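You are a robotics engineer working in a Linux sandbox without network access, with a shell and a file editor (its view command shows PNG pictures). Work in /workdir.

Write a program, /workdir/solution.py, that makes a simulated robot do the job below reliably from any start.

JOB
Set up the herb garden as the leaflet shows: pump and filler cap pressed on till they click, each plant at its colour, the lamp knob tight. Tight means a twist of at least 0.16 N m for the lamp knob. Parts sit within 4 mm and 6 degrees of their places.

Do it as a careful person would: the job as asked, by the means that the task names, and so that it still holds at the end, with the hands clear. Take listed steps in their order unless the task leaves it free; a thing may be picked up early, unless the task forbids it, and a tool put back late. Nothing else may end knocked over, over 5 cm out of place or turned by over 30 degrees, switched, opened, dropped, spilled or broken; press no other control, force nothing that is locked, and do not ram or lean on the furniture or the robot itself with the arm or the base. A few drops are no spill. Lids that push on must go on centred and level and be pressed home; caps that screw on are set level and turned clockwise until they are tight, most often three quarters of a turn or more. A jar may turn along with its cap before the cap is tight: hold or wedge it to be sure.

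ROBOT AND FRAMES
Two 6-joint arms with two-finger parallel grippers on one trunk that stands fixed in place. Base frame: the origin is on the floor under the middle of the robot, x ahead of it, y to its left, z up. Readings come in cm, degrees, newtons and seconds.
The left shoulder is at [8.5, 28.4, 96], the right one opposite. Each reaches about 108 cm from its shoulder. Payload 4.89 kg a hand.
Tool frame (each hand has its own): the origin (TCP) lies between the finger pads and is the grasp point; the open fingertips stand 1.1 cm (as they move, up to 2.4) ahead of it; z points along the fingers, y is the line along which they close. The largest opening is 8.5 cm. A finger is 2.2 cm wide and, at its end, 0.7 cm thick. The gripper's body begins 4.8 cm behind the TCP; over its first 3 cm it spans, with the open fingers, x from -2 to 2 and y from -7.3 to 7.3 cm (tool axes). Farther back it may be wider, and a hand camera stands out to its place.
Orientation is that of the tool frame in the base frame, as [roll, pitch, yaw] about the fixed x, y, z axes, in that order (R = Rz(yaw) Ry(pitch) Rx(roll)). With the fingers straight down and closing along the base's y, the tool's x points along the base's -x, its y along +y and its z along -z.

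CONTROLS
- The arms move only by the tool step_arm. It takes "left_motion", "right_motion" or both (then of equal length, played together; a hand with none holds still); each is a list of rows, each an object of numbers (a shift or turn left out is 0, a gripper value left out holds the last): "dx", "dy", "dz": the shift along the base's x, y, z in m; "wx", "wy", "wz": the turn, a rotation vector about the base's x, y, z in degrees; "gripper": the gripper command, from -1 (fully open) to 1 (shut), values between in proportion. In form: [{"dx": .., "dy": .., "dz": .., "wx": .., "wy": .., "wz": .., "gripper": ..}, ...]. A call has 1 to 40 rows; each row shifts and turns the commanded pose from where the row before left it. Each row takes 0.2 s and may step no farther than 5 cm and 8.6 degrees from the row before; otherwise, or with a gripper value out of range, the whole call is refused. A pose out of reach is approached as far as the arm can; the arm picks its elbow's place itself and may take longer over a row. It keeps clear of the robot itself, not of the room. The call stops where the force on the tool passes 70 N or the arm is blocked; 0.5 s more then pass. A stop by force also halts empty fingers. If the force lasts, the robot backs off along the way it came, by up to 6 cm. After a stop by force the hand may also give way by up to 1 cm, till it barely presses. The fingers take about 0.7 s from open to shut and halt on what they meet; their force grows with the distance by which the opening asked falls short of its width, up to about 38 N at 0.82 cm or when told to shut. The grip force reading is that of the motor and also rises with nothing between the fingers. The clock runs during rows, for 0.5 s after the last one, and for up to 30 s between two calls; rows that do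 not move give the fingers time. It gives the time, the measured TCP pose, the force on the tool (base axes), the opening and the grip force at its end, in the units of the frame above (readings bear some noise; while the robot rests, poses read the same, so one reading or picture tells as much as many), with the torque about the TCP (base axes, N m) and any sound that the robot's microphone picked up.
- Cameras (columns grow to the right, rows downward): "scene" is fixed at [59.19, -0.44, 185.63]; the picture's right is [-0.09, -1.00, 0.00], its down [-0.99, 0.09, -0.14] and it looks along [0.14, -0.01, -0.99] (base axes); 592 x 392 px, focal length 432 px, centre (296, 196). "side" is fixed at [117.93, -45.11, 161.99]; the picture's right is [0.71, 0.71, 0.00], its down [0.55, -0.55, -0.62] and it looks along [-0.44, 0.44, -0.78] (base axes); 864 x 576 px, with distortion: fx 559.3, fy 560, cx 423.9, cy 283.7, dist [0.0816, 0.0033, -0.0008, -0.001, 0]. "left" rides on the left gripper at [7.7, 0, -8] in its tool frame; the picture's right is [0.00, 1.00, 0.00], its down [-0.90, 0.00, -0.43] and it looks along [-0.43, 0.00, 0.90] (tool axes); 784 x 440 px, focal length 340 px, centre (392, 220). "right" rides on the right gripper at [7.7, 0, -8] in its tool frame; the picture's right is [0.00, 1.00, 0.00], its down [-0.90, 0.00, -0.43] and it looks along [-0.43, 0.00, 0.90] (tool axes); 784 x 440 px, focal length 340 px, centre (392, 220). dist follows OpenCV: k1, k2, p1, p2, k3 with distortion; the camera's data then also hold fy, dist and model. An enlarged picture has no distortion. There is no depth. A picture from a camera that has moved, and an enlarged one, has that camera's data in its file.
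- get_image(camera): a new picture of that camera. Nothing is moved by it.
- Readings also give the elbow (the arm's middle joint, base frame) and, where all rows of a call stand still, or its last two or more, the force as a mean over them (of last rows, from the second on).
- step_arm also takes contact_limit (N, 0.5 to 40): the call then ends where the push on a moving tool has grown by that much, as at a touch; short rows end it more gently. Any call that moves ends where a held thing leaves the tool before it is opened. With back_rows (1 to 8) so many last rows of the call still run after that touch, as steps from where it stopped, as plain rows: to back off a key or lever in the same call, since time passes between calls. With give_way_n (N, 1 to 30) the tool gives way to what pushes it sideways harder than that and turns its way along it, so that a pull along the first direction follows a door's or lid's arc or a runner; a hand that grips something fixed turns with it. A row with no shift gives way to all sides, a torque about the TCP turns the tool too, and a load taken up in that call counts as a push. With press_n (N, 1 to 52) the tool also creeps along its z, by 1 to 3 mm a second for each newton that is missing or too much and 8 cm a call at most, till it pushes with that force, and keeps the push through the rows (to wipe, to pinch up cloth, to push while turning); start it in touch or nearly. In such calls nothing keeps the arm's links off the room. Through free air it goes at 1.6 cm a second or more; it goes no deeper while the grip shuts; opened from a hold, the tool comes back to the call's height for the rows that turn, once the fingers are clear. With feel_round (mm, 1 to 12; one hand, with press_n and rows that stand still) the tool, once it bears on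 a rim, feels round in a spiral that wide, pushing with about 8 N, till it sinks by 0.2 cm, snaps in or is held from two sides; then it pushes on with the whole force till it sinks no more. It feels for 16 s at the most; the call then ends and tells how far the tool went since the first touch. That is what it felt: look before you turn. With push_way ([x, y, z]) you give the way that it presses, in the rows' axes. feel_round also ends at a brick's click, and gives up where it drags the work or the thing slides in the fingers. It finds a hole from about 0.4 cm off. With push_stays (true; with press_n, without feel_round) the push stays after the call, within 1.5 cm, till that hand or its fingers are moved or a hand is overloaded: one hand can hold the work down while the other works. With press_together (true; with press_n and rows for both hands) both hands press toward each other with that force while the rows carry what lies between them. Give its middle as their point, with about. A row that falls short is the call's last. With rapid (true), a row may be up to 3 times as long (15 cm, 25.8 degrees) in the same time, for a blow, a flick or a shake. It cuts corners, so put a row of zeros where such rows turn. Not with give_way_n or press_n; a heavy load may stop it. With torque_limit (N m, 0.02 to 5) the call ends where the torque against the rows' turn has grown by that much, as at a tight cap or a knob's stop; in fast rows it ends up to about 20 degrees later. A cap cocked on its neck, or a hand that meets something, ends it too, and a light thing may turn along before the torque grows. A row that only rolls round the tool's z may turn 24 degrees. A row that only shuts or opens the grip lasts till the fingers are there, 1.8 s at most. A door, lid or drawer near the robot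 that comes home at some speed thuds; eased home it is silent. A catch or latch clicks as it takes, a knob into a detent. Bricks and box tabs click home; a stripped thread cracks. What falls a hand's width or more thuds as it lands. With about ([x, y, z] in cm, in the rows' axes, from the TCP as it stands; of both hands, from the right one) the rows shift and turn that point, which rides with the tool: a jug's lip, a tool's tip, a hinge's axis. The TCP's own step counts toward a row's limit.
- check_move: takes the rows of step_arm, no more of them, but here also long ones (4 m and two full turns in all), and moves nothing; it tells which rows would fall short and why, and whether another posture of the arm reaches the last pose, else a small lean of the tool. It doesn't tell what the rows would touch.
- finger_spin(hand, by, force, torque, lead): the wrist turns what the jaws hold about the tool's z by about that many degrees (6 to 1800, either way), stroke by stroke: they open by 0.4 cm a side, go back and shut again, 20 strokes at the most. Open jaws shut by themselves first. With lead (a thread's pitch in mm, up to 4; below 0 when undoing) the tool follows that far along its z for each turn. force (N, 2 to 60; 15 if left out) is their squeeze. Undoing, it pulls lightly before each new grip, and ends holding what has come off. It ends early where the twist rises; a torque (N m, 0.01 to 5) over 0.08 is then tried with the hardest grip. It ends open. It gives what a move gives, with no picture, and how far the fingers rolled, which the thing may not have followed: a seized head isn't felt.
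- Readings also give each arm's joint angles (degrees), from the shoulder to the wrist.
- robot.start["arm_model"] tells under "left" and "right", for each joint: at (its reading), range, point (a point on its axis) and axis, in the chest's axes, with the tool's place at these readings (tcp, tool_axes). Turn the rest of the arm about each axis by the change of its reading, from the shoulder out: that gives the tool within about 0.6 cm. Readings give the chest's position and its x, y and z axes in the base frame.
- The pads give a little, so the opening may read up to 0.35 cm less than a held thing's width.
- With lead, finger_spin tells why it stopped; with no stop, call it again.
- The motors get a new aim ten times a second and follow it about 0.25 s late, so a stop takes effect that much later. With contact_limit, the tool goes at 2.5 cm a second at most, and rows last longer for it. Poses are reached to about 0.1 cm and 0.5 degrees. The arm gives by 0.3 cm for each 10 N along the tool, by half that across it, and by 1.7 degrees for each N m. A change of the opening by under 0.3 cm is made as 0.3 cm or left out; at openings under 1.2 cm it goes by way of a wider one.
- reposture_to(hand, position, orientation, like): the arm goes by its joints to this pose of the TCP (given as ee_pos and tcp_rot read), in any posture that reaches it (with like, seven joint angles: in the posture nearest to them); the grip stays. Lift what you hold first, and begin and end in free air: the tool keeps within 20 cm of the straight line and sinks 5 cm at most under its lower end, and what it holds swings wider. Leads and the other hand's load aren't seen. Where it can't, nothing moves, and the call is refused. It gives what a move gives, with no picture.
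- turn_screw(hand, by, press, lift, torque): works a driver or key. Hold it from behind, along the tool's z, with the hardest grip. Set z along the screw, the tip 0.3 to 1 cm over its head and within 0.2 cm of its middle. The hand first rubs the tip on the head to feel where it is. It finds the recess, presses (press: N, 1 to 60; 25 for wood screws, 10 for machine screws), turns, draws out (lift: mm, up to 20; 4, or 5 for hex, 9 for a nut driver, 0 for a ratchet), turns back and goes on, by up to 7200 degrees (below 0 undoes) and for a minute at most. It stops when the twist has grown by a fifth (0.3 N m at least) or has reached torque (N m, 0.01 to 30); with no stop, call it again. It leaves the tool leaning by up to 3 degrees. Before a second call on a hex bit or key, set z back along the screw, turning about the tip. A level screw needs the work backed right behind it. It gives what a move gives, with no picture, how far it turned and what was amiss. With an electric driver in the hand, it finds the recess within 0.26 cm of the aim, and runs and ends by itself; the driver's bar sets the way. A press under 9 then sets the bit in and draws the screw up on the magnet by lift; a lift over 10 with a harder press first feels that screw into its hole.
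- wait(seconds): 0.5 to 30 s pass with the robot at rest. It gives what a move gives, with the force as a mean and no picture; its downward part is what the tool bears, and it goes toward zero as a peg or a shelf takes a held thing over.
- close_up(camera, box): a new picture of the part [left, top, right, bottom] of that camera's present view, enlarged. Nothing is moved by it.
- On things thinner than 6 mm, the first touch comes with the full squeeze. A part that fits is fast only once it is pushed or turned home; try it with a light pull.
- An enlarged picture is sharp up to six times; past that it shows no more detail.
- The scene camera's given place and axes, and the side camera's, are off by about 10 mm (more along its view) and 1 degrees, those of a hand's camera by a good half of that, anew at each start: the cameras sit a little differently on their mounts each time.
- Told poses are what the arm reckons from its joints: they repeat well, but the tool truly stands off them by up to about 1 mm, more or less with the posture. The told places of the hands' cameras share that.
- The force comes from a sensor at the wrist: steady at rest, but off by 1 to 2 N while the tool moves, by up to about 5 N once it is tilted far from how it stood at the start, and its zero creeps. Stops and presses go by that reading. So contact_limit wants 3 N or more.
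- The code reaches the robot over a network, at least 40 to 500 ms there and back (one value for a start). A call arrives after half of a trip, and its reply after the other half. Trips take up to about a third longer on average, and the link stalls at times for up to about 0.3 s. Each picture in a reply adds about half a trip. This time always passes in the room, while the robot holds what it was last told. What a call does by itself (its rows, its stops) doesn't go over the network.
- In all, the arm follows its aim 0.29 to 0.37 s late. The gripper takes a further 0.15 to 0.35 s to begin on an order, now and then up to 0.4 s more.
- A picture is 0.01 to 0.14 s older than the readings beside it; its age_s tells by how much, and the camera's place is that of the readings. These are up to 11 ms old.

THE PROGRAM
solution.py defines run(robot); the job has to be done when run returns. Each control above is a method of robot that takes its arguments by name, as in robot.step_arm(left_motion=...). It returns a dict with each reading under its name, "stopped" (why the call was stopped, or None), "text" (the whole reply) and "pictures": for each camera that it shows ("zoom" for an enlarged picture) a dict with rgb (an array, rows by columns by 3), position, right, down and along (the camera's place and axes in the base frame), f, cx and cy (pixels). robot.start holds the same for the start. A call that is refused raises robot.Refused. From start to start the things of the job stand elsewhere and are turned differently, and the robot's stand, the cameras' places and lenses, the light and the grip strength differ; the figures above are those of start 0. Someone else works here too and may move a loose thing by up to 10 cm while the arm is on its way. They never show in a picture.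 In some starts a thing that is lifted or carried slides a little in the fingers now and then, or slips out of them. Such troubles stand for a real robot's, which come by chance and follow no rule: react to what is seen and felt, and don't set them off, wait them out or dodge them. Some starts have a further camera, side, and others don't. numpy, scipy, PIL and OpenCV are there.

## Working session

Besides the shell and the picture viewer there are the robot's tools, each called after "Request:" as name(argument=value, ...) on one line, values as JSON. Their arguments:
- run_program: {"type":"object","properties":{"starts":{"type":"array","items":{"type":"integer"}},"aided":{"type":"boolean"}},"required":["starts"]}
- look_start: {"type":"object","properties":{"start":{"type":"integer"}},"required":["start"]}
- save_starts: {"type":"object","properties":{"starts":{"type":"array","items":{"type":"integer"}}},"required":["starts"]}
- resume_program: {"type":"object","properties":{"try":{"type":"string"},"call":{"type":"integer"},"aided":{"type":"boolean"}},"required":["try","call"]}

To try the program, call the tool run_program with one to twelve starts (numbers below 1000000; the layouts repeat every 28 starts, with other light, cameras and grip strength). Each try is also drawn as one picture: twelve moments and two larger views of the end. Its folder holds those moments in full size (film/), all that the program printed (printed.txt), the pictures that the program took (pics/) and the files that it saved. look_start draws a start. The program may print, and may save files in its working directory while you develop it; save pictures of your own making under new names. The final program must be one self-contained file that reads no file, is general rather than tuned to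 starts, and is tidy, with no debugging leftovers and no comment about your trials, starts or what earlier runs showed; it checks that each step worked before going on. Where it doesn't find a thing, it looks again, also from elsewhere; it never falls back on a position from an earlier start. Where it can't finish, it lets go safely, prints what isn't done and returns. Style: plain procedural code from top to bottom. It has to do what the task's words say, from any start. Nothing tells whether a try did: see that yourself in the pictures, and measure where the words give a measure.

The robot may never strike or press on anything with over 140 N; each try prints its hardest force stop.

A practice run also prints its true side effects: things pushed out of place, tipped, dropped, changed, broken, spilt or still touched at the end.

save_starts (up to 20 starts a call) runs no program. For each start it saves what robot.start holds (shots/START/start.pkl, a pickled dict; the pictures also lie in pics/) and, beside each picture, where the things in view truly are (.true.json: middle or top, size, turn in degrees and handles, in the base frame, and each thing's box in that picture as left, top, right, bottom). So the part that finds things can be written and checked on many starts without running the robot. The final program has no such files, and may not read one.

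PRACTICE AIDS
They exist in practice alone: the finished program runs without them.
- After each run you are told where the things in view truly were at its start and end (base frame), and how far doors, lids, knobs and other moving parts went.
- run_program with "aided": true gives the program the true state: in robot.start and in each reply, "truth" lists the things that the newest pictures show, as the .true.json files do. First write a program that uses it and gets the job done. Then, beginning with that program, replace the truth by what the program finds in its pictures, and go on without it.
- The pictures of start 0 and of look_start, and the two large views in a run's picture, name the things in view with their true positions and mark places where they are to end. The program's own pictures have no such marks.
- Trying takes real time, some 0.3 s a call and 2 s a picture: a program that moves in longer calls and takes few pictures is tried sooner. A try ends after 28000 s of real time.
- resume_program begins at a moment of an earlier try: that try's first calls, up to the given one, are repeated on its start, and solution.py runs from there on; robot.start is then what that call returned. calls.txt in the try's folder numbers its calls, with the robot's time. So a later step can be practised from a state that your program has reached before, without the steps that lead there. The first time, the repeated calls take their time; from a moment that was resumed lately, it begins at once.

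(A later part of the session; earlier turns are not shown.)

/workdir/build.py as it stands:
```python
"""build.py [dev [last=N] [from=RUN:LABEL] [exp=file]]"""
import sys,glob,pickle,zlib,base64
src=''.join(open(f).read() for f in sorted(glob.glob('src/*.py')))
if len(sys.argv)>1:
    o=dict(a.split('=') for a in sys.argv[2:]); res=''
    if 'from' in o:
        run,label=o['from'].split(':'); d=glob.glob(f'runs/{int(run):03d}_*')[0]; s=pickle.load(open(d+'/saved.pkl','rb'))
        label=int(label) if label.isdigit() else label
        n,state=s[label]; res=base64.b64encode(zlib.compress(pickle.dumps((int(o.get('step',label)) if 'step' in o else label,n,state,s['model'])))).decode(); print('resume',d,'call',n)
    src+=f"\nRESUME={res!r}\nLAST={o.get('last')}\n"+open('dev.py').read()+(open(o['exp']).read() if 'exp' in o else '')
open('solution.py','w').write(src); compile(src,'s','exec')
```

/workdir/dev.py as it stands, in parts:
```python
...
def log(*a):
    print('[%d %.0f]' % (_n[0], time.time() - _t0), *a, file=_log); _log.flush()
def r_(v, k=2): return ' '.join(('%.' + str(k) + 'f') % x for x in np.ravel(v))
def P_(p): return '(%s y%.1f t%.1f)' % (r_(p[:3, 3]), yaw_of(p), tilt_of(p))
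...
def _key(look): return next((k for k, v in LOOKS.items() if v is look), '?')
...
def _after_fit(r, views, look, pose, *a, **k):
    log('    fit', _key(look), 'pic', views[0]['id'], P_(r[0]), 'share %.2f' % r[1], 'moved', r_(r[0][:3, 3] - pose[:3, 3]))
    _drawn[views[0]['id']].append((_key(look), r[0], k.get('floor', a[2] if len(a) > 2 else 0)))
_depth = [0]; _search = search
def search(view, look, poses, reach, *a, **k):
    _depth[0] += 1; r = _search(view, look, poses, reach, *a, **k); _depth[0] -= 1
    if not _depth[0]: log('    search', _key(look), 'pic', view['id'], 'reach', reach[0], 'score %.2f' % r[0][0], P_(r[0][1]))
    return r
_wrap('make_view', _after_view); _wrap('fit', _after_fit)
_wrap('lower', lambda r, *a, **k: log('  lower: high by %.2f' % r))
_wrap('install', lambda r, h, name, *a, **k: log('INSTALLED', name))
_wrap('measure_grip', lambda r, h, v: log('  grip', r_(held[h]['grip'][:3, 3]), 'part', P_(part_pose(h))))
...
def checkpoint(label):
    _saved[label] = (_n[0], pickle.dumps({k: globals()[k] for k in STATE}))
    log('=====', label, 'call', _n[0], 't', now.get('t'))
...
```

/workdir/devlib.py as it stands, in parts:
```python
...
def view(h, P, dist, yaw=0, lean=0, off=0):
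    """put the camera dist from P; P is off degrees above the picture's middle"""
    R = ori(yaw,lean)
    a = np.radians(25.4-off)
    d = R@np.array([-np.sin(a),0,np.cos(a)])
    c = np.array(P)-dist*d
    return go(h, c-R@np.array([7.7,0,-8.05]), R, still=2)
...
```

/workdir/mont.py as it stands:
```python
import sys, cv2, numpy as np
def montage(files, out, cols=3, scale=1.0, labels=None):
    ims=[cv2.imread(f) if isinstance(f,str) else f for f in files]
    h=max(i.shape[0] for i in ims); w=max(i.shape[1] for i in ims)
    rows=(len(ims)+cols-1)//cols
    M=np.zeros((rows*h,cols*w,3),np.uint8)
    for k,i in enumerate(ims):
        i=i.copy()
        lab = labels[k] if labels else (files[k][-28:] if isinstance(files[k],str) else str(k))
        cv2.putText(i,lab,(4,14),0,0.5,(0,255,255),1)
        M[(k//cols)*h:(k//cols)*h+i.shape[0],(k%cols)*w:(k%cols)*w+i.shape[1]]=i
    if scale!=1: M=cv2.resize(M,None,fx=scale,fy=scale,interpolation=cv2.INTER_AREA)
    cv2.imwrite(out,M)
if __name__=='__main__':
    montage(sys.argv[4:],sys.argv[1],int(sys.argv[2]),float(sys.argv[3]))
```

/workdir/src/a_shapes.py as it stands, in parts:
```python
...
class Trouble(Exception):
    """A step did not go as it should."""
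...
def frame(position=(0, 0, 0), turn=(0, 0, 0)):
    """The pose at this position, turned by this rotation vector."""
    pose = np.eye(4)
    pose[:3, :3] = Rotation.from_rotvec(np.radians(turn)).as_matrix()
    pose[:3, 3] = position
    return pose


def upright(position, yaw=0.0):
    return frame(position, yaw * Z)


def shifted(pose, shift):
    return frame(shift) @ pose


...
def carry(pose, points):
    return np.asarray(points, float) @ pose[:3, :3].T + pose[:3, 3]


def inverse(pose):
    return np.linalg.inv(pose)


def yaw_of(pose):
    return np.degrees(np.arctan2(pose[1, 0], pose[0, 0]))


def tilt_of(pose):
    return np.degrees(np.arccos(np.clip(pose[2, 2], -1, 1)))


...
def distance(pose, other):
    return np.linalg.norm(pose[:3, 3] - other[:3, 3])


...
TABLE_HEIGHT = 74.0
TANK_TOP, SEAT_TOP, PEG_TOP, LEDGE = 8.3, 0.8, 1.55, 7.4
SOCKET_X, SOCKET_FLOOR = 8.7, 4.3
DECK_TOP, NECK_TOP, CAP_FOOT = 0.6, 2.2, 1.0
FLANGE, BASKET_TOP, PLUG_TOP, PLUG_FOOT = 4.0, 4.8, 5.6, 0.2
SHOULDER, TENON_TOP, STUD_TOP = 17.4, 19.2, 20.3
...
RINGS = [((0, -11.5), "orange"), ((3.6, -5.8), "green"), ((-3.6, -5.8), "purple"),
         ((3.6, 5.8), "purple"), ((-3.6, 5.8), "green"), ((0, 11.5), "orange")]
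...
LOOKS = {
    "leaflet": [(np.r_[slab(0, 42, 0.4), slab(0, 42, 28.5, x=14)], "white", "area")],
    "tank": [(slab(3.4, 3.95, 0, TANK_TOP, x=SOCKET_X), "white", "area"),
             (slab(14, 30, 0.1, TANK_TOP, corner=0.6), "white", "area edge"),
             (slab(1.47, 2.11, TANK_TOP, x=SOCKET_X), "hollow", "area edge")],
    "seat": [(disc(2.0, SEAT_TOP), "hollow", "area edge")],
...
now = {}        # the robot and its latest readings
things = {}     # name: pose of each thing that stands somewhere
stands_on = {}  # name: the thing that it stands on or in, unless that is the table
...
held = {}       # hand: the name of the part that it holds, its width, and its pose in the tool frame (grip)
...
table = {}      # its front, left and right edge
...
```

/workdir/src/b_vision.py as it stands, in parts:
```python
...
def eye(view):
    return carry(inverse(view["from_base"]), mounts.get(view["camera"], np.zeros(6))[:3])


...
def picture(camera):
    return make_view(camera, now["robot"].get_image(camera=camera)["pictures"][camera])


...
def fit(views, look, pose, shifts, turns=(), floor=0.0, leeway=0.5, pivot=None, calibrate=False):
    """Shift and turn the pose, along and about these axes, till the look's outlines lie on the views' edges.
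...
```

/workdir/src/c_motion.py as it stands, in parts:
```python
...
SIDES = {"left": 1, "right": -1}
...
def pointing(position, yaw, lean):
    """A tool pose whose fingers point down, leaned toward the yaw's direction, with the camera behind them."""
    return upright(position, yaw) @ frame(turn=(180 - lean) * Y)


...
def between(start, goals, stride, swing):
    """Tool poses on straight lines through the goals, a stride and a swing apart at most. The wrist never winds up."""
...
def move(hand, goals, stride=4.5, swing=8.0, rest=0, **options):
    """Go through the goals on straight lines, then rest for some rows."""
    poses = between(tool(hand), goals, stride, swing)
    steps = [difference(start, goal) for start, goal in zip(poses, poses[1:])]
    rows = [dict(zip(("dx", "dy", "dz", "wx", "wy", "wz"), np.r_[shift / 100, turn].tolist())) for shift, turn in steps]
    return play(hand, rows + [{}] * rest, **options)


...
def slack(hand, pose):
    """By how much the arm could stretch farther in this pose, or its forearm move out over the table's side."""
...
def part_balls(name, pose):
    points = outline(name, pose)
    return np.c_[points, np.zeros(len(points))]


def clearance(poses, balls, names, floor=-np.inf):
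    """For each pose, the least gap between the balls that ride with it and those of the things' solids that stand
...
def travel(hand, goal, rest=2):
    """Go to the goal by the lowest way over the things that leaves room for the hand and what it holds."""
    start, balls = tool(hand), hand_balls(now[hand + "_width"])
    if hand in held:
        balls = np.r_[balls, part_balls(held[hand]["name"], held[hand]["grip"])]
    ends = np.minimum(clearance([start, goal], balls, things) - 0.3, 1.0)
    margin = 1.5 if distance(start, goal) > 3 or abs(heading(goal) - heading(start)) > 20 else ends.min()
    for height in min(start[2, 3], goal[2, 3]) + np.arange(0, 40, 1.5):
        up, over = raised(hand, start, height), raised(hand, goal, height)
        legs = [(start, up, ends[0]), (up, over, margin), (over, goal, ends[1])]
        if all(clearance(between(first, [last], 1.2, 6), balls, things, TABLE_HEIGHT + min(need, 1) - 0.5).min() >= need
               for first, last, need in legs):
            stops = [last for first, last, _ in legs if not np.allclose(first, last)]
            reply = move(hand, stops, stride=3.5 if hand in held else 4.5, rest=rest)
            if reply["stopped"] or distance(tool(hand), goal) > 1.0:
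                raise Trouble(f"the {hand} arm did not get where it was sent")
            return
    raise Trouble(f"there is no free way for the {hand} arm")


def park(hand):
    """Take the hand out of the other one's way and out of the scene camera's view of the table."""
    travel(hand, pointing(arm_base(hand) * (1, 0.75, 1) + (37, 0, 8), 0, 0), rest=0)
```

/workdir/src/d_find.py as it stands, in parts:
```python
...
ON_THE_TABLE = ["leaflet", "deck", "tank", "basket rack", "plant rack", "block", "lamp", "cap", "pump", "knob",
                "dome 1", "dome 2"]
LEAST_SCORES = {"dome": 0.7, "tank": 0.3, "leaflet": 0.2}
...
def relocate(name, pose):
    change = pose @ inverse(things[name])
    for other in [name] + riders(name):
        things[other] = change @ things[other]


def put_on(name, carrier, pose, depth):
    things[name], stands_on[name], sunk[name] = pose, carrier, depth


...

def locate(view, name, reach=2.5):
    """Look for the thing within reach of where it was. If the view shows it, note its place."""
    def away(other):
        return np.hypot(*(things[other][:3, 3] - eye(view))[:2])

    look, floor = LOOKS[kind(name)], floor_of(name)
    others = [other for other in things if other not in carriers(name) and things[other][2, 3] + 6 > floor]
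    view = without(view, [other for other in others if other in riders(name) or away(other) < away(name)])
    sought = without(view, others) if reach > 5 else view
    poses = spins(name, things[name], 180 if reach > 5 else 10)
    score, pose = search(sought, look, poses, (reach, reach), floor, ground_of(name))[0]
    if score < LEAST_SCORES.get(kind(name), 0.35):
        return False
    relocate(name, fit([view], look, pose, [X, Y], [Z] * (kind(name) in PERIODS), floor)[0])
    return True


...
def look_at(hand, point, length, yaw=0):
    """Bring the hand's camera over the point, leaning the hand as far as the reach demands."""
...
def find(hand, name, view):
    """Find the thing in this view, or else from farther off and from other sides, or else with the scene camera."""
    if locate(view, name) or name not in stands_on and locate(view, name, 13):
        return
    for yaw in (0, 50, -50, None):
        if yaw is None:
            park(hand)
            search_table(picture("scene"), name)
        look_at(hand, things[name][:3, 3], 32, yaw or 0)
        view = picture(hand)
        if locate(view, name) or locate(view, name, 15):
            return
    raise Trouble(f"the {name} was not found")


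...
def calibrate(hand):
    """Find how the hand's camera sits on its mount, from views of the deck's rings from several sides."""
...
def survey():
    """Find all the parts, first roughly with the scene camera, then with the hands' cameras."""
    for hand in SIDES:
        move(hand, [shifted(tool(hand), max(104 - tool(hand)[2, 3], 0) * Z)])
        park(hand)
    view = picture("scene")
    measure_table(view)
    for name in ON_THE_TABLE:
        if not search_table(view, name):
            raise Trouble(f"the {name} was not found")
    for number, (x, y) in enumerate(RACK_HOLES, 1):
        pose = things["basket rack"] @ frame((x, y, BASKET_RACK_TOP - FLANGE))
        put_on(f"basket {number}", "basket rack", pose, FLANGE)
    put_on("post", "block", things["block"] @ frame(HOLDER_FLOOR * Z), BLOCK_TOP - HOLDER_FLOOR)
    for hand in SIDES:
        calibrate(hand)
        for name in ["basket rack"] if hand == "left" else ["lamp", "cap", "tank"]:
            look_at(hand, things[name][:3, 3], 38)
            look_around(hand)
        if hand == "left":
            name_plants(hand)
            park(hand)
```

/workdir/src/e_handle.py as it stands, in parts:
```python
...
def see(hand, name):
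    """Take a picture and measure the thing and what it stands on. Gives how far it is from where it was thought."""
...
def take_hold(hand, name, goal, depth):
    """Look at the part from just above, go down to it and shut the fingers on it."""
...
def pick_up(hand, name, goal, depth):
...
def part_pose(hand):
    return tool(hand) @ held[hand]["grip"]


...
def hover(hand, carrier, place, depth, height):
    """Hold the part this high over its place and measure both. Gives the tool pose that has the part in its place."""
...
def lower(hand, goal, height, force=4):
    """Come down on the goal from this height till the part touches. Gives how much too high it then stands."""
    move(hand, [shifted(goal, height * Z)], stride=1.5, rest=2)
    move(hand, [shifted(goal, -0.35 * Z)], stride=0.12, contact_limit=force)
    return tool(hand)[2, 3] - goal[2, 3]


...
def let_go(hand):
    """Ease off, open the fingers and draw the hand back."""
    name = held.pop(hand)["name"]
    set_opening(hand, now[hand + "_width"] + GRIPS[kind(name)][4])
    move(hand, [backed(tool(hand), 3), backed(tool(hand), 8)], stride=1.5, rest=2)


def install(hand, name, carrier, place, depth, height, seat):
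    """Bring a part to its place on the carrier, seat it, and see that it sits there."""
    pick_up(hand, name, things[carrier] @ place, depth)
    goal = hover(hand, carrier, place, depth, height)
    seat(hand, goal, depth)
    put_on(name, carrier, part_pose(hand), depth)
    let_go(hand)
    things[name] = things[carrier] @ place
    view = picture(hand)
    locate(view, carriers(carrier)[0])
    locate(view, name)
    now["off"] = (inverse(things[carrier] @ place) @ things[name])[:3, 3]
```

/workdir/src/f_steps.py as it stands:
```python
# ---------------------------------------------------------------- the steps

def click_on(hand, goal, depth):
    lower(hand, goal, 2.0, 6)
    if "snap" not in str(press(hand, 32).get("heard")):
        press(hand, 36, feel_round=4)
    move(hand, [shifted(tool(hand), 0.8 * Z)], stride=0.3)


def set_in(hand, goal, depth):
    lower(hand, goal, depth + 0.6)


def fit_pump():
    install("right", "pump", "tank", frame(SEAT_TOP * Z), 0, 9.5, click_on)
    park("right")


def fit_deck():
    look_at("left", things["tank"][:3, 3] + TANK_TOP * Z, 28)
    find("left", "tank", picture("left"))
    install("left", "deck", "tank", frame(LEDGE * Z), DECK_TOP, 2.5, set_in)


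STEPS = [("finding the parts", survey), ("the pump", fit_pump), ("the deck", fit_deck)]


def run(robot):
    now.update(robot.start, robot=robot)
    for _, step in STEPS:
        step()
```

```bash
cd /workdir && python3 - <<'EOF'
def sub(f,a,b):
    s=open(f).read(); assert s.count(a)==1,(f,a,s.count(a)); open(f,'w').write(s.replace(a,b))
sub('src/c_motion.py','''            stops = [last for first, last, _ in legs if not np.allclose(first, last)]
''','''            stops = [last for first, last, _ in legs[:2] if not np.allclose(first, last)] + [shifted(goal, 0.3 * Z), goal]
''')
sub('src/d_find.py','reach=2.5):','reach=3.5):')
sub('src/d_find.py','''    for hand in SIDES:
        calibrate(hand)
''','''    rough = dict(things)
    for hand in SIDES:
        calibrate(hand)
''')
sub('src/d_find.py','''            park(hand)


''','''            park(hand)
    drift = np.median([things[name][:3, 3] - rough[name][:3, 3] for name in ON_THE_TABLE[1:]], axis=0)
    things["leaflet"] = shifted(things["leaflet"], drift)
    table.update(front=table["front"] + drift[0], left=table["left"] + drift[1], right=table["right"] + drift[1])


''')
s=open('src/f_steps.py').read()
s=s[:s.index('def fit_deck')]+'''def fit_deck():
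    look_at("left", things["tank"][:3, 3] + TANK_TOP * Z, 28)
    find("left", "tank", picture("left"))
    place = frame(LEDGE * Z)
    pick_up("left", "deck", things["tank"] @ place, 0)
    set_in("left", hover("left", "tank", place, 0, 2.8), 1.0)
    things["deck"] = part_pose("left")
    let_go("left")
    pose, share = fit([picture("left")], LOOKS["deck"], things["deck"], [X, Y, Z], [X, Y, Z])
    if share < 0.8 or tilt_of(pose) > 0.7 or abs(pose[2, 3] - TABLE_HEIGHT - LEDGE) > 0.2:
        raise Trouble("the deck does not lie flat in the tank")
    things["deck"] = upright((*pose[:2, 3], TABLE_HEIGHT + LEDGE), yaw_of(pose))
    put_on("tank", "deck", things["deck"] @ inverse(place), 0)
    del things["pump"], stands_on["pump"]


def over_the_stud(tank):
    """The tool pose in which a hand holds the knob over the post of a tank that stands there."""
    return pointing(carry(tank, (SOCKET_X, 0, SOCKET_FLOOR + STUD_TOP + 4)), 0, 0)


def free_spot():
    """The best free place to which the tank can slide, so that a hand reaches straight down onto its post."""
    start, balls = things["tank"], part_balls("tank", np.eye(4))
    others = [name for name in things if name not in ("deck", "tank")]
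    spots = [upright((x, y, TABLE_HEIGHT), yaw) for x in np.arange(table["front"] + 9, start[0, 3], 1.0)
             for y in start[1, 3] + np.arange(-8, 8.1, 1.0) for yaw in (-8, 0, 8)]
    spots = [spot for spot in spots if max(slack(hand, over_the_stud(spot)) for hand in SIDES) > 1]
    costs = [3 * (slack("right", over_the_stud(spot)) < 1) + 4 / np.clip(gap, 0.1, 3) + distance(start, spot) / 10
             + abs(yaw_of(spot)) / 20 for spot, gap in zip(spots, clearance(spots, balls, others))]
    need = min(0.5, clearance([start], balls, others)[0] - 0.1)
    for index in np.argsort(costs)[:200]:
        for corner in (start, shifted(start, -5 * X), shifted(spots[index], 8 * X)):
            if clearance(between(start, [corner, spots[index]], 1, 2), balls, others).min() > need:
                return corner, spots[index]
    raise Trouble("there is no room to bring the tank within reach")


def pull_tank():
    """Slide the tank nearer by the deck's neck: the knob can only be turned from straight above."""
    way = [pose @ frame(LEDGE * Z) for pose in free_spot()]
    grip = take_hold("left", "deck", way[-1], 0)
    held["left"] = {"name": "deck", "grip": grip, "width": now["left_width"]}
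    move("left", [pose @ inverse(grip) for pose in way], stride=0.5, swing=1.5, contact_limit=15)
    relocate("deck", upright((*part_pose("left")[:2, 3], TABLE_HEIGHT + LEDGE), yaw_of(part_pose("left"))))
    let_go("left")
    see("left", "deck")
    park("left")


def fit_cap():
    install("right", "cap", "deck", frame(CAP_FOOT * Z), 0, 3.5, click_on)
    park("right")


def fit_baskets():
    for number, ((x, y), _) in enumerate(RINGS, 1):
        install("left", f"basket {number}", "deck", frame((x, y, DECK_TOP - FLANGE)), FLANGE, FLANGE + 2, set_in)


def fit_plants():
    for plant, colour in (("basil", "purple"), ("rosemary", "green"), ("seed plug", "orange")):
        baskets = [f"basket {number}" for number, ring in enumerate(RINGS, 1) if ring[1] == colour]
        for number, basket in enumerate(baskets, 1):
            depth = BASKET_TOP - PLUG_FOOT
            install("left", f"{plant} {number}", basket, frame(PLUG_FOOT * Z), depth, depth + 1.5, set_in)
    park("left")


def fit_domes():
    for number, ((x, y), _) in enumerate([ring for ring in RINGS if ring[1] == "orange"], 1):
        install("right", f"dome {number}", "deck", frame((x, y, DECK_TOP)), 0, 4, lambda hand, goal, depth: lower(hand, goal, 2.6))


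STEPS = [("finding the parts", survey), ("the pump", fit_pump), ("the deck", fit_deck), ("pull", pull_tank),
         ("the cap", fit_cap), ("the baskets", fit_baskets), ("the plants", fit_plants), ("the domes", fit_domes)]


def run(robot):
    now.update(robot.start, robot=robot)
    for _, step in STEPS:
        step()
'''
open('src/f_steps.py','w').write(s)
sub('src/e_handle.py','''    put_on(name, carrier, part_pose(hand), depth)
''','''    put_on(name, carrier, things[carrier] @ place, depth)
''')
sub('src/e_handle.py','''    things[name] = things[carrier] @ place
    view''','''    view''')
sub('dev.py',"log('INSTALLED', name))","(log('INSTALLED', name, r_(now['off'])), checkpoint(name)))")
# quieter log: one line per search+fit
sub('dev.py',"""    log('    fit', _key(look), 'pic', views[0]['id'], P_(r[0]), 'share %.2f' % r[1], 'moved', r_(r[0][:3, 3] - pose[:3, 3]))""",
"""    log('    fit', _key(look), _score.pop() if _score else '', P_(r[0]), 'q%.2f' % r[1], 'd', r_(r[0][:3, 3] - pose[:3, 3]))""")
sub('dev.py',"""    if not _depth[0]: log('    search', _key(look), 'pic', view['id'], 'reach', reach[0], 'score %.2f' % r[0][0], P_(r[0][1]))""",
"""    if not _depth[0]:
        _score[:] = ['s%.2f' % r[0][0]]
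        if reach[0] > 5 or r[0][0] < LEAST_SCORES.get(_key(look), 0.35): log('    SEARCH', _key(look), 'reach', reach[0], _score.pop(), P_(r[0][1]))""")
sub('dev.py',"_depth = [0];","_depth = [0]; _score = [];")
EOF
python3 build.py dev from=8:2
```

```text
resume runs/008_start0 call 59
```

Request:
resume_program(try="008_start0", call=59)

```text
start 0: the program ran to its end; ended at 502 s after 167 calls; force stops 0; side effects: herb basil0 is still touched; picture: runs/011_start0/film.png
truly, at the start (base frame, cm): garden tank middle [89.2, 4.0, 78.1], turned -85.0 degrees; planting deck middle [69.6, 4.8, 75.1], turned -88.0 degrees; grow basket middle [71.7, 41.4, 76.9], turned -116.0 degrees; purple basil seedling middle [95.5, 42.8, 78.8], turned -73.0 degrees; grow basket middle [69.0, 35.8, 76.9], turned -116.0 degrees; purple basil seedling middle [93.1, 29.1, 78.8], turned -23.0 degrees; grow basket middle [66.3, 30.2, 76.9], turned -116.0 degrees; rosemary seedling middle [99.1, 30.9, 79.9], turned 27.0 degrees; grow basket middle [77.3, 38.7, 76.9], turned -116.0 degrees; rosemary seedling middle [91.3, 35.1, 79.9], turned 77.0 degrees; grow basket middle [74.6, 33.1, 76.9], turned -116.0 degrees; seed plug middle [89.6, 41.0, 77.2], turned 127.0 degrees; grow basket middle [71.9, 27.5, 76.9], turned -116.0 degrees; seed plug middle [97.3, 36.8, 77.2], turned 177.0 degrees; clear dome middle [90.4, -17.7, 75.8], turned -64.0 degrees; clear dome middle [98.4, -26.5, 75.8], turned -104.0 degrees
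truly, at the end (base frame, cm): garden tank middle [74.2, -0.5, 78.1], turned -105.0 degrees; planting deck middle [72.4, -0.2, 82.5], turned -105.0 degrees; grow basket middle [70.5, 6.3, 80.5], turned -118.0 degrees; purple basil seedling middle [95.3, 42.9, 78.8], turned -13.0 degrees; grow basket middle [67.5, -4.9, 80.5], turned -134.0 degrees; purple basil seedling middle [67.5, -5.0, 82.8], turned -29.0 degrees; grow basket middle [69.6, -11.2, 80.5], turned -90.0 degrees; rosemary seedling middle [99.1, 30.9, 79.9], turned 27.0 degrees; grow basket middle [75.4, 11.0, 80.5], turned -60.0 degrees; rosemary seedling middle [91.3, 35.1, 79.9], turned 77.0 degrees; grow basket middle [77.5, 4.6, 80.5], turned -135.0 degrees; seed plug middle [89.6, 41.0, 77.2], turned 127.0 degrees; grow basket middle [74.5, -6.7, 80.5], turned -149.0 degrees; seed plug middle [97.3, 36.9, 77.2], turned 177.0 degrees; clear dome middle [90.4, -17.7, 75.8], turned -64.0 degrees; clear dome middle [98.4, -26.5, 75.8], turned -104.0 degrees
^^^^^^^^^^^^^^^^^^^^^^^^^^^^^^^^^^^^^^^^^^
  File "solution.py", line 889, in pick_up
    grip = take_hold(hand, name, goal, depth)
  File "solution.py", line 884, in take_hold
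    raise Trouble(f"the fingers did not close on the {name}")
<run_path>.Trouble: the fingers did not close on the basil 2
```

```bash
cd /workdir && cut -c1-150 runs/011_start0/log.txt | sed -n '1,62p' | sed 's/ M [-0-9. ]*w / w /'; grep -E "INSTALLED|lower|grip |=====" runs/011_start0/log.txt | tail -32 | cut -c1-110
```

```text
[59 17] ===== 2 call 59 t 118.5
[60 18]   . 15 l 83.82 3.68 100.44 y0.1 l4.8 F 0.5 0.8 -0.6 w 8.53  
[61 19]     fit tank s0.78 (87.46 3.80 74.00 y4.7 t0.0) q0.97 d -0.06 -0.02 0.00
[61 19]   choose deck 69.58 4.68 77.17 y3 l0 slack 18.9
[62 20]   . 1 l 83.82 3.69 100.46 y0.1 l4.9 F 0.5 0.7 -0.9 w 4.52  
[63 21]   . 9 l 69.55 4.69 85.31 y2.3 l0.3 F 0.1 0.5 -1.3 w 4.52  
[64 22]     fit deck s0.67 (69.55 4.79 74.00 y2.5 t0.0) q1.00 d -0.03 0.11 0.00
[64 22]     fit deck s0.67 (69.55 4.79 74.00 y2.5 t0.0) q1.00 d -0.00 -0.00 0.00
[64 22]   choose deck 69.55 4.79 77.17 y2 l0 slack 19.0
[65 23]   . 3 l 69.60 4.81 82.33 y2.3 l0.3 F 0.5 0.2 -0.7 w 4.52  
[66 24]   . 19 l 69.60 4.79 77.24 y2.8 l0.3 F 0.1 0.7 -0.4 w 4.52 {'contact_limit': 7} 
[67 25]   . 1 l 69.59 4.79 77.25 y2.8 l0.2 F 0.2 -0.1 -1.4 w 2.99  
[68 26]   . 2 l 69.60 4.80 78.45 y2.8 l0.2 F 0.2 -0.3 -2.5 w 2.99  
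[69 28]   . 13 l 87.44 3.80 87.37 y4.8 l0.4 F -0.6 0.4 -2.7 w 2.99  
[70 29]     fit deck  (87.41 3.78 84.16 y4.5 t0.6) q1.00 d 0.02 0.00 0.04
[70 29]   grip 0.01 -0.01 3.08 part (87.41 3.78 84.16 y4.5 t0.6)
[71 30]   . 3 l 87.45 3.79 86.28 y5.2 l0.7 F 0.6 -0.5 -2.4 w 2.99  
[72 33]   . 17 l 87.47 3.75 84.64 y5.2 l0.3 F 0.8 -0.5 -1.3 w 2.99 {'contact_limit': 4} stopped in row 17 (left hand): the force on
[72 33]   lower: high by 0.03
[73 34]   . 1 l 87.47 3.75 84.64 y5.2 l0.4 F 0.7 -0.2 -0.7 w 4.63  
[74 34]   . 8 l 87.46 3.79 92.61 y5.2 l0.1 F 1.1 0.1 -1.7 w 4.63  
[75 35]     fit deck  (87.46 3.73 81.41 y4.8 t0.1) q1.00 d 0.02 -0.01 -0.02
[75 35] ===== 3 call 75 t 148.8
[75 36]   choose deck 87.46 3.73 84.57 y5 l0 slack 1.6
[76 37]   . 6 l 87.42 3.79 92.73 y4.7 l0.1 F -0.1 0.6 -0.8 w 4.63  
[77 38]     fit cap s0.83 (97.78 -19.32 74.00 y0.0 t0.0) q1.00 d -0.02 0.07 0.00
[77 38]     fit dome s0.99 (90.41 -17.61 74.00 y0.0 t0.0) q0.66 d -0.05 -0.03 0.00
[77 38]     fit deck s0.76 (87.44 3.75 81.40 y4.8 t0.0) q1.00 d -0.01 0.02 0.00
[77 38]     fit deck s0.76 (87.44 3.75 81.40 y4.8 t0.0) q1.00 d -0.00 -0.00 0.00
[77 38]   choose deck 87.44 3.75 84.57 y5 l0 slack 1.6
[78 39]   . 4 l 87.53 3.69 89.60 y4.7 l0.1 F 0.6 -0.3 -0.4 w 4.63  
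[79 41]   . 19 l 87.45 3.70 84.71 y5.2 l0.0 F 0.8 0.1 -0.9 w 4.63 {'contact_limit': 7} 
[80 42]   . 1 l 87.42 3.73 84.78 y5.2 l0.0 F 0.3 1.1 -0.8 w 2.99  
[81 50]   . 34 l 71.91 -0.17 84.80 y0.2 l0.4 F 7.7 0.6 -1.1 w 2.89 {'contact_limit': 15} 
[82 51]   . 1 l 71.87 -0.18 84.84 y0.2 l0.3 F 1.5 -0.4 -1.0 w 4.45  
[83 52]   . 9 l 71.53 -0.34 92.74 y0.2 l0.3 F 0.7 -0.2 -1.0 w 4.45  
[84 53]     fit knob s0.87 (84.79 -34.03 74.00 y0.0 t0.0) q0.98 d 0.15 -0.08 0.00
[84 53]     fit deck s0.41 (72.40 -0.20 81.40 y-14.5 t0.0) q1.00 d -0.22 -0.05 0.00
[84 53]     fit deck s0.74 (72.40 -0.20 81.40 y-14.5 t0.0) q1.00 d 0.00 0.00 0.00
[85 54]   . 12 l 42.95 31.48 104.14 y-0.3 l0.3 F 0.6 -0.7 -1.4 w 4.45  
[85 54] ===== 4 call 85 t 175.6
[85 54]   choose cap 97.48 -19.24 76.66 y-15 l10 slack 1.8
[86 56]   . 17 r 96.10 -18.80 84.60 y-15.0 l10.1 F -1.0 0.0 -0.2 w 4.97  
[87 57]     fit block s0.92 (92.54 -36.31 74.00 y-37.8 t0.0) q0.55 d -0.04 0.15 0.00
[87 57]     fit cap s0.84 (97.75 -19.50 74.00 y0.0 t0.0) q0.98 d -0.02 0.07 0.00
[87 57]     fit dome s0.99 (90.34 -17.88 74.00 y0.0 t0.0) q0.68 d 0.06 -0.02 0.00
[87 57]     fit dome s0.99 (98.50 -26.52 74.00 y0.0 t0.0) q0.43 d 0.18 0.02 0.00
[87 57]     fit cap s0.86 (97.75 -19.50 74.00 y0.0 t0.0) q0.96 d -0.00 0.00 0.00
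[87 57]   choose cap 97.49 -19.35 76.66 y-30 l10 slack 1.2
[88 58]   . 4 r 96.78 -18.94 81.61 y-30.1 l10.0 F -0.8 -0.2 0.4 w 4.97  
[89 59]   . 19 r 97.45 -19.29 76.70 y-30.1 l10.0 F -0.5 0.1 -0.1 w 4.97 {'contact_limit': 7} 
[90 61]   . 1 r 97.46 -19.29 76.73 y-29.9 l10.0 F -0.5 0.3 0.4 w 3.64  
[91 61]   . 2 r 97.47 -19.29 77.91 y-29.9 l10.0 F -0.2 -0.1 -0.6 w 3.64  
[92 65]   . 16 r 72.03 -0.18 88.56 y0.8 l9.8 F -0.6 -0.2 -0.6 w 3.64  
[93 65]     fit cap  (72.46 -0.30 85.71 y30.7 t2.1) q1.00 d 0.08 -0.13 -0.12
[93 65]   grip 0.06 -0.13 2.84 part (72.46 -0.30 85.71 y30.7 t2.1)
[93 65]     fit deck s0.69 (72.40 -0.32 81.40 y-14.5 t0.0) q1.00 d -0.00 -0.11 0.00
[94 66]   . 3 r 72.07 -0.19 87.31 y0.3 l7.7 F -0.6 0.2 -0.2 w 3.64  
[95 71]   . 20 r 72.14 -0.17 85.39 y0.8 l8.1 F -0.9 0.3 2.3 w 3.64 {'contact_limit': 6} stopped in row 20 (right hand): the force 
[95 71]   lower: high by 0.13
[96 74]   . 10 r 72.20 -0.19 84.42 y0.7 l8.7 F -5.4 -3.4 30.5 w 3.64 {'press_n': 32} heard: snap
[97 76]   . 3 r 72.21 -0.18 84.42 y0.7 l8.7 F -1.6 -1.2 15.8 w 3.64  
[101 81] ===== 5 call 101 t 211.7
[109 92]   grip 0.15 -0.01 6.34 part (69.44 -11.55 84.06 y0.7 t1.0)
[111 98]   lower: high by 0.18
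[114 100] INSTALLED basket 1 0.01 0.08 0.00
[114 100] ===== basket 1 call 114 t 244.0
[122 111]   grip -0.04 -0.02 6.36 part (74.47 -6.65 83.99 y-59.5 t0.6)
[124 118]   lower: high by 0.12
[127 120] INSTALLED basket 2 0.05 0.05 0.00
[127 120] ===== basket 2 call 127 t 277.0
[135 131]   grip 0.01 -0.02 6.51 part (67.47 -4.97 83.96 y-44.4 t0.2)
[137 137]   lower: high by 0.10
[140 140] INSTALLED basket 3 0.11 -0.00 0.00
[140 140] ===== basket 3 call 140 t 309.5
[148 150]   grip 0.32 -0.03 6.34 part (76.94 4.49 84.19 y-44.4 t3.4)
[150 156]   lower: high by 0.28
[153 159] INSTALLED basket 4 0.08 0.06 0.00
[153 159] ===== basket 4 call 153 t 341.9
[161 168]   grip 0.04 -0.02 6.55 part (70.37 6.32 83.97 y-29.6 t0.4)
[163 174]   lower: high by 0.66
[166 176] INSTALLED basket 5 0.06 0.01 0.00
[166 176] ===== basket 5 call 166 t 374.4
[174 186]   grip 0.25 0.00 6.39 part (75.20 10.80 84.19 y15.4 t2.2)
[176 194]   lower: high by 0.24
[179 197] INSTALLED basket 6 0.04 0.08 0.00
[179 197] ===== basket 6 call 179 t 406.6
[179 197] ===== 6 call 179 t 406.6
[201 226]   grip 1.64 0.00 6.89 part (67.64 -4.96 84.34 y-30.0 t0.3)
[204 239]   lower: high by 0.21
[207 241] INSTALLED basil 1 0.00 0.00 0.00
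[207 241] ===== basil 1 call 207 t 469.6
    grip = take_hold(hand, name, goal, depth)
[226 262] ===== end call 226 t 501.5
```

```bash
cd /workdir && cut -c1-150 runs/011_start0/log.txt | sed 's/ M [-0-9. ]*w / w /' | awk -F'[[ ]' '$2>=179 && $2<=226' | grep -v "fit deck\|fit basket rack\|fit cap\|fit dome" | head -75
```

```text
[179 197]     fit basket s0.63 (75.45 11.03 78.00 y-14.7 t0.0) q0.94 d 0.06 0.07 0.00
[179 197] INSTALLED basket 6 0.04 0.08 0.00
[179 197] ===== basket 6 call 179 t 406.6
[179 197] ===== 6 call 179 t 406.6
[179 197]   choose basil 1 92.63 28.57 81.33 y47 l18 slack 8.5
[180 199]   . 10 l 90.97 26.75 89.13 y47.0 l18.0 F 0.1 -0.6 -1.4 w 4.45  
[181 200]     fit plant rack s0.91 (94.27 35.92 74.00 y16.8 t0.0) q0.93 d 0.11 0.10 0.00
[181 200]     fit plant rack s0.92 (94.27 35.92 74.00 y16.8 t0.0) q0.93 d 0.00 0.00 0.00
[181 200]     SEARCH basil reach 3.5 s0.30 (93.60 29.71 74.40 y16.8 t0.0)
[182 201]   . 13 l 89.64 29.09 96.56 y-0.1 l0.2 F 0.2 0.3 -1.7 w 4.45  
[183 201]     fit basil s0.36 (93.05 29.13 74.40 y16.8 t0.0) q0.72 d -0.67 -0.21 0.00
[183 202]   choose basil 1 92.67 28.72 81.33 y47 l18 slack 8.5
[184 203]   . 13 l 90.96 26.90 89.08 y47.0 l17.8 F -0.4 0.0 -1.8 w 4.45  
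[185 204]     fit plant rack s0.91 (94.28 35.91 74.00 y16.8 t0.0) q0.90 d 0.01 -0.01 0.00
[185 204]     fit plant rack s0.91 (94.28 35.91 74.00 y16.8 t0.0) q0.90 d -0.00 -0.00 0.00
[185 204]     SEARCH basil reach 3.5 s0.32 (93.57 29.74 74.40 y16.8 t0.0)
[186 206]   . 13 l 89.64 29.19 96.67 y-0.1 l0.1 F 0.2 0.0 -0.9 w 4.45  
[187 206]     fit basil s0.35 (93.02 29.11 74.40 y16.8 t0.0) q0.80 d -0.55 -0.13 0.00
[187 207]   choose basil 1 92.63 28.70 81.33 y47 l18 slack 8.5
[188 208]   . 13 l 90.93 26.91 89.08 y46.8 l18.3 F -0.2 -0.6 -1.1 w 4.45  
[189 209]     fit plant rack s0.92 (94.28 35.92 74.00 y16.9 t0.0) q0.92 d 0.00 0.02 0.00
[189 209]     fit plant rack s0.92 (94.28 35.92 74.00 y16.9 t0.0) q0.92 d 0.00 0.00 0.00
[189 209]     SEARCH basil reach 3.5 s0.33 (93.65 29.75 74.40 y16.9 t0.0)
[190 210]   . 13 l 89.48 29.20 96.67 y-0.2 l0.1 F 0.6 0.0 -1.1 w 4.45  
[191 211]     SEARCH basil reach 3.5 s0.34 (93.65 29.25 74.40 y16.9 t0.0)
[191 211]     SEARCH basil reach 15 s0.37 (93.65 29.25 74.40 y16.9 t0.0)
[191 211]     fit basil  (93.02 29.10 74.40 y16.9 t0.0) q0.76 d -0.62 -0.15 0.00
[191 211]   choose basil 1 92.64 28.69 81.33 y47 l18 slack 8.5
[192 213]   . 13 l 90.91 26.79 89.08 y46.9 l17.9 F 0.0 -1.0 -1.7 w 4.45  
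[193 213]     fit plant rack s0.92 (94.28 35.89 74.00 y16.8 t0.0) q0.93 d -0.01 -0.03 0.00
[193 213]     fit plant rack s0.91 (94.28 35.89 74.00 y16.8 t0.0) q0.93 d -0.00 -0.00 0.00
[193 214]     SEARCH basil reach 3.5 s0.32 (93.52 29.69 74.40 y16.8 t0.0)
[194 215]   . 13 l 89.54 29.13 96.69 y-0.1 l0.1 F 1.3 -1.6 -1.1 w 4.45  
[195 216]     fit basil s0.36 (93.07 29.11 74.40 y16.8 t0.0) q0.76 d -0.57 -0.21 0.00
[195 216]   choose basil 1 92.69 28.70 81.33 y47 l18 slack 8.5
[196 217]   . 11 l 91.62 27.54 86.13 y47.0 l17.8 F 0.5 -0.4 -0.9 w 4.45  
[197 219]   . 19 l 92.63 28.73 81.56 y47.0 l18.1 F -0.2 -0.6 -2.3 w 4.45 {'contact_limit': 7} 
[198 220]   . 1 l 92.63 28.73 81.58 y47.0 l18.1 F -0.4 -0.4 -1.5 w 2.21  
[199 221]   . 6 l 92.63 28.73 85.73 y47.0 l18.1 F 1.1 -1.1 -2.3 w 2.21  
[200 225]   . 20 l 67.06 -4.91 91.52 y0.2 l18.1 F -0.3 -0.5 -1.3 w 2.21  
[201 226]     fit basil  (68.64 -5.15 83.21 y-30.5 t12.9) q0.43 d 1.00 -0.20 -1.13
[201 226]   grip 1.64 0.00 6.89 part (67.64 -4.96 84.34 y-30.0 t0.3)
[202 227]   . 3 l 66.97 -4.94 90.55 y0.8 l18.2 F -0.8 0.0 -1.3 w 2.21  
[203 237]   . 40 l 67.06 -4.90 85.77 y0.3 l18.1 F -0.2 -0.5 -1.0 w 2.21 {'contact_limit': 4} 
[204 239]   . 7 l 67.06 -4.89 85.59 y0.3 l18.1 F -0.4 0.5 -0.5 w 2.21 {'contact_limit': 4} stopped in row 4 (left hand): the force o
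[204 239]   lower: high by 0.21
[205 240]   . 1 l 67.07 -4.89 85.59 y0.3 l18.1 F -0.3 0.1 -1.2 w 4.6  
[206 241]   . 9 l 64.53 -4.87 93.24 y0.3 l18.2 F -0.2 0.2 -1.6 w 4.6  
[207 241]     SEARCH basil reach 3.5 s0.33 (68.34 -4.97 78.20 y-14.5 t0.0)
[207 241] INSTALLED basil 1 0.00 0.00 0.00
[207 241] ===== basil 1 call 207 t 469.6
[207 242]   choose basil 2 94.96 42.99 81.33 y-28 l18 slack 5.5
[208 244]   . 17 l 92.70 44.12 89.08 y-28.2 l17.9 F -0.5 -1.2 -1.3 w 4.6  
[209 244]     fit plant rack s0.94 (94.31 35.91 74.00 y16.9 t0.0) q0.97 d 0.04 -0.28 0.00
[209 244]     fit plant rack s0.94 (94.31 35.91 74.00 y16.9 t0.0) q0.97 d 0.00 -0.29 0.00
[209 244]     SEARCH basil reach 3.5 s0.27 (96.23 42.49 74.40 y16.9 t0.0)
[210 246]   . 10 l 92.02 42.74 96.54 y-0.1 l0.3 F 0.1 -0.5 -1.6 w 4.55  
[211 246]     fit basil s0.38 (96.36 43.08 74.40 y16.9 t0.0) q0.28 d -0.12 0.22 0.00
[211 247]   choose basil 2 95.80 43.07 81.33 y2 l18 slack 8.6
[212 248]   . 7 l 93.29 42.98 89.11 y1.9 l18.2 F -0.2 -0.5 -1.3 w 4.55  
[213 248]     fit plant rack s0.92 (94.07 35.79 74.00 y16.8 t0.0) q0.68 d -0.24 -0.12 0.00
[213 248]     fit plant rack s0.91 (94.07 35.79 74.00 y16.8 t0.0) q0.68 d -0.29 0.00 0.00
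[213 248]     SEARCH basil reach 3.5 s0.24 (96.88 42.84 74.40 y16.8 t0.0)
[214 249]   . 7 l 92.65 42.97 96.58 y-0.0 l0.1 F 1.1 0.1 -1.3 w 4.55  
[215 250]     fit basil s0.40 (96.26 43.01 74.40 y16.8 t0.0) q0.32 d -0.24 0.17 0.00
[215 250]   choose basil 2 95.70 42.99 81.33 y2 l18 slack 8.7
[216 251]   . 7 l 93.26 42.90 89.09 y1.9 l17.9 F -0.8 -1.4 -1.6 w 4.55  
[217 252]     fit plant rack s0.92 (94.06 35.81 74.00 y16.8 t0.0) q0.68 d -0.30 0.02 0.00
[217 252]     fit plant rack s0.92 (94.06 35.81 74.00 y16.8 t0.0) q0.68 d -0.29 0.00 0.00
[217 252]     SEARCH basil reach 3.5 s0.24 (96.62 42.78 74.40 y16.8 t0.0)
[218 253]   . 7 l 92.70 43.05 96.59 y-0.3 l0.1 F 0.7 -0.2 -1.2 w 4.55  
[219 253]     fit basil s0.38 (95.71 42.81 74.40 y16.8 t0.0) q0.44 d -0.91 -0.10 0.00
[219 254]   choose basil 2 95.15 42.79 81.33 y2 l18 slack 8.9
[220 255]   . 7 l 92.72 42.68 89.07 y1.7 l18.0 F -0.2 -0.6 -1.3 w 4.55  
[221 256]     fit plant rack s0.93 (93.96 35.78 74.00 y16.8 t0.0) q0.70 d -0.39 -0.03 0.00
```

```bash
cd /workdir && python3 show.py 11 181 183 201 207 209 213 148 153 93 cols=3 scale=1.2 crop=150,0,634,440; tail -22 runs/011_start0/log.txt | head -8 | cut -c1-140
```

```text
    ~~~~^^^^^^^^^^^^^^^^
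  File "solution.py", line 1069, in run
    step()
    ~~~~^^
  File "solution.py", line 1130, in g
    checkpoint(index); step()
                       ~~~~^^
  File "solution.py", line 1053, in fit_plants
```

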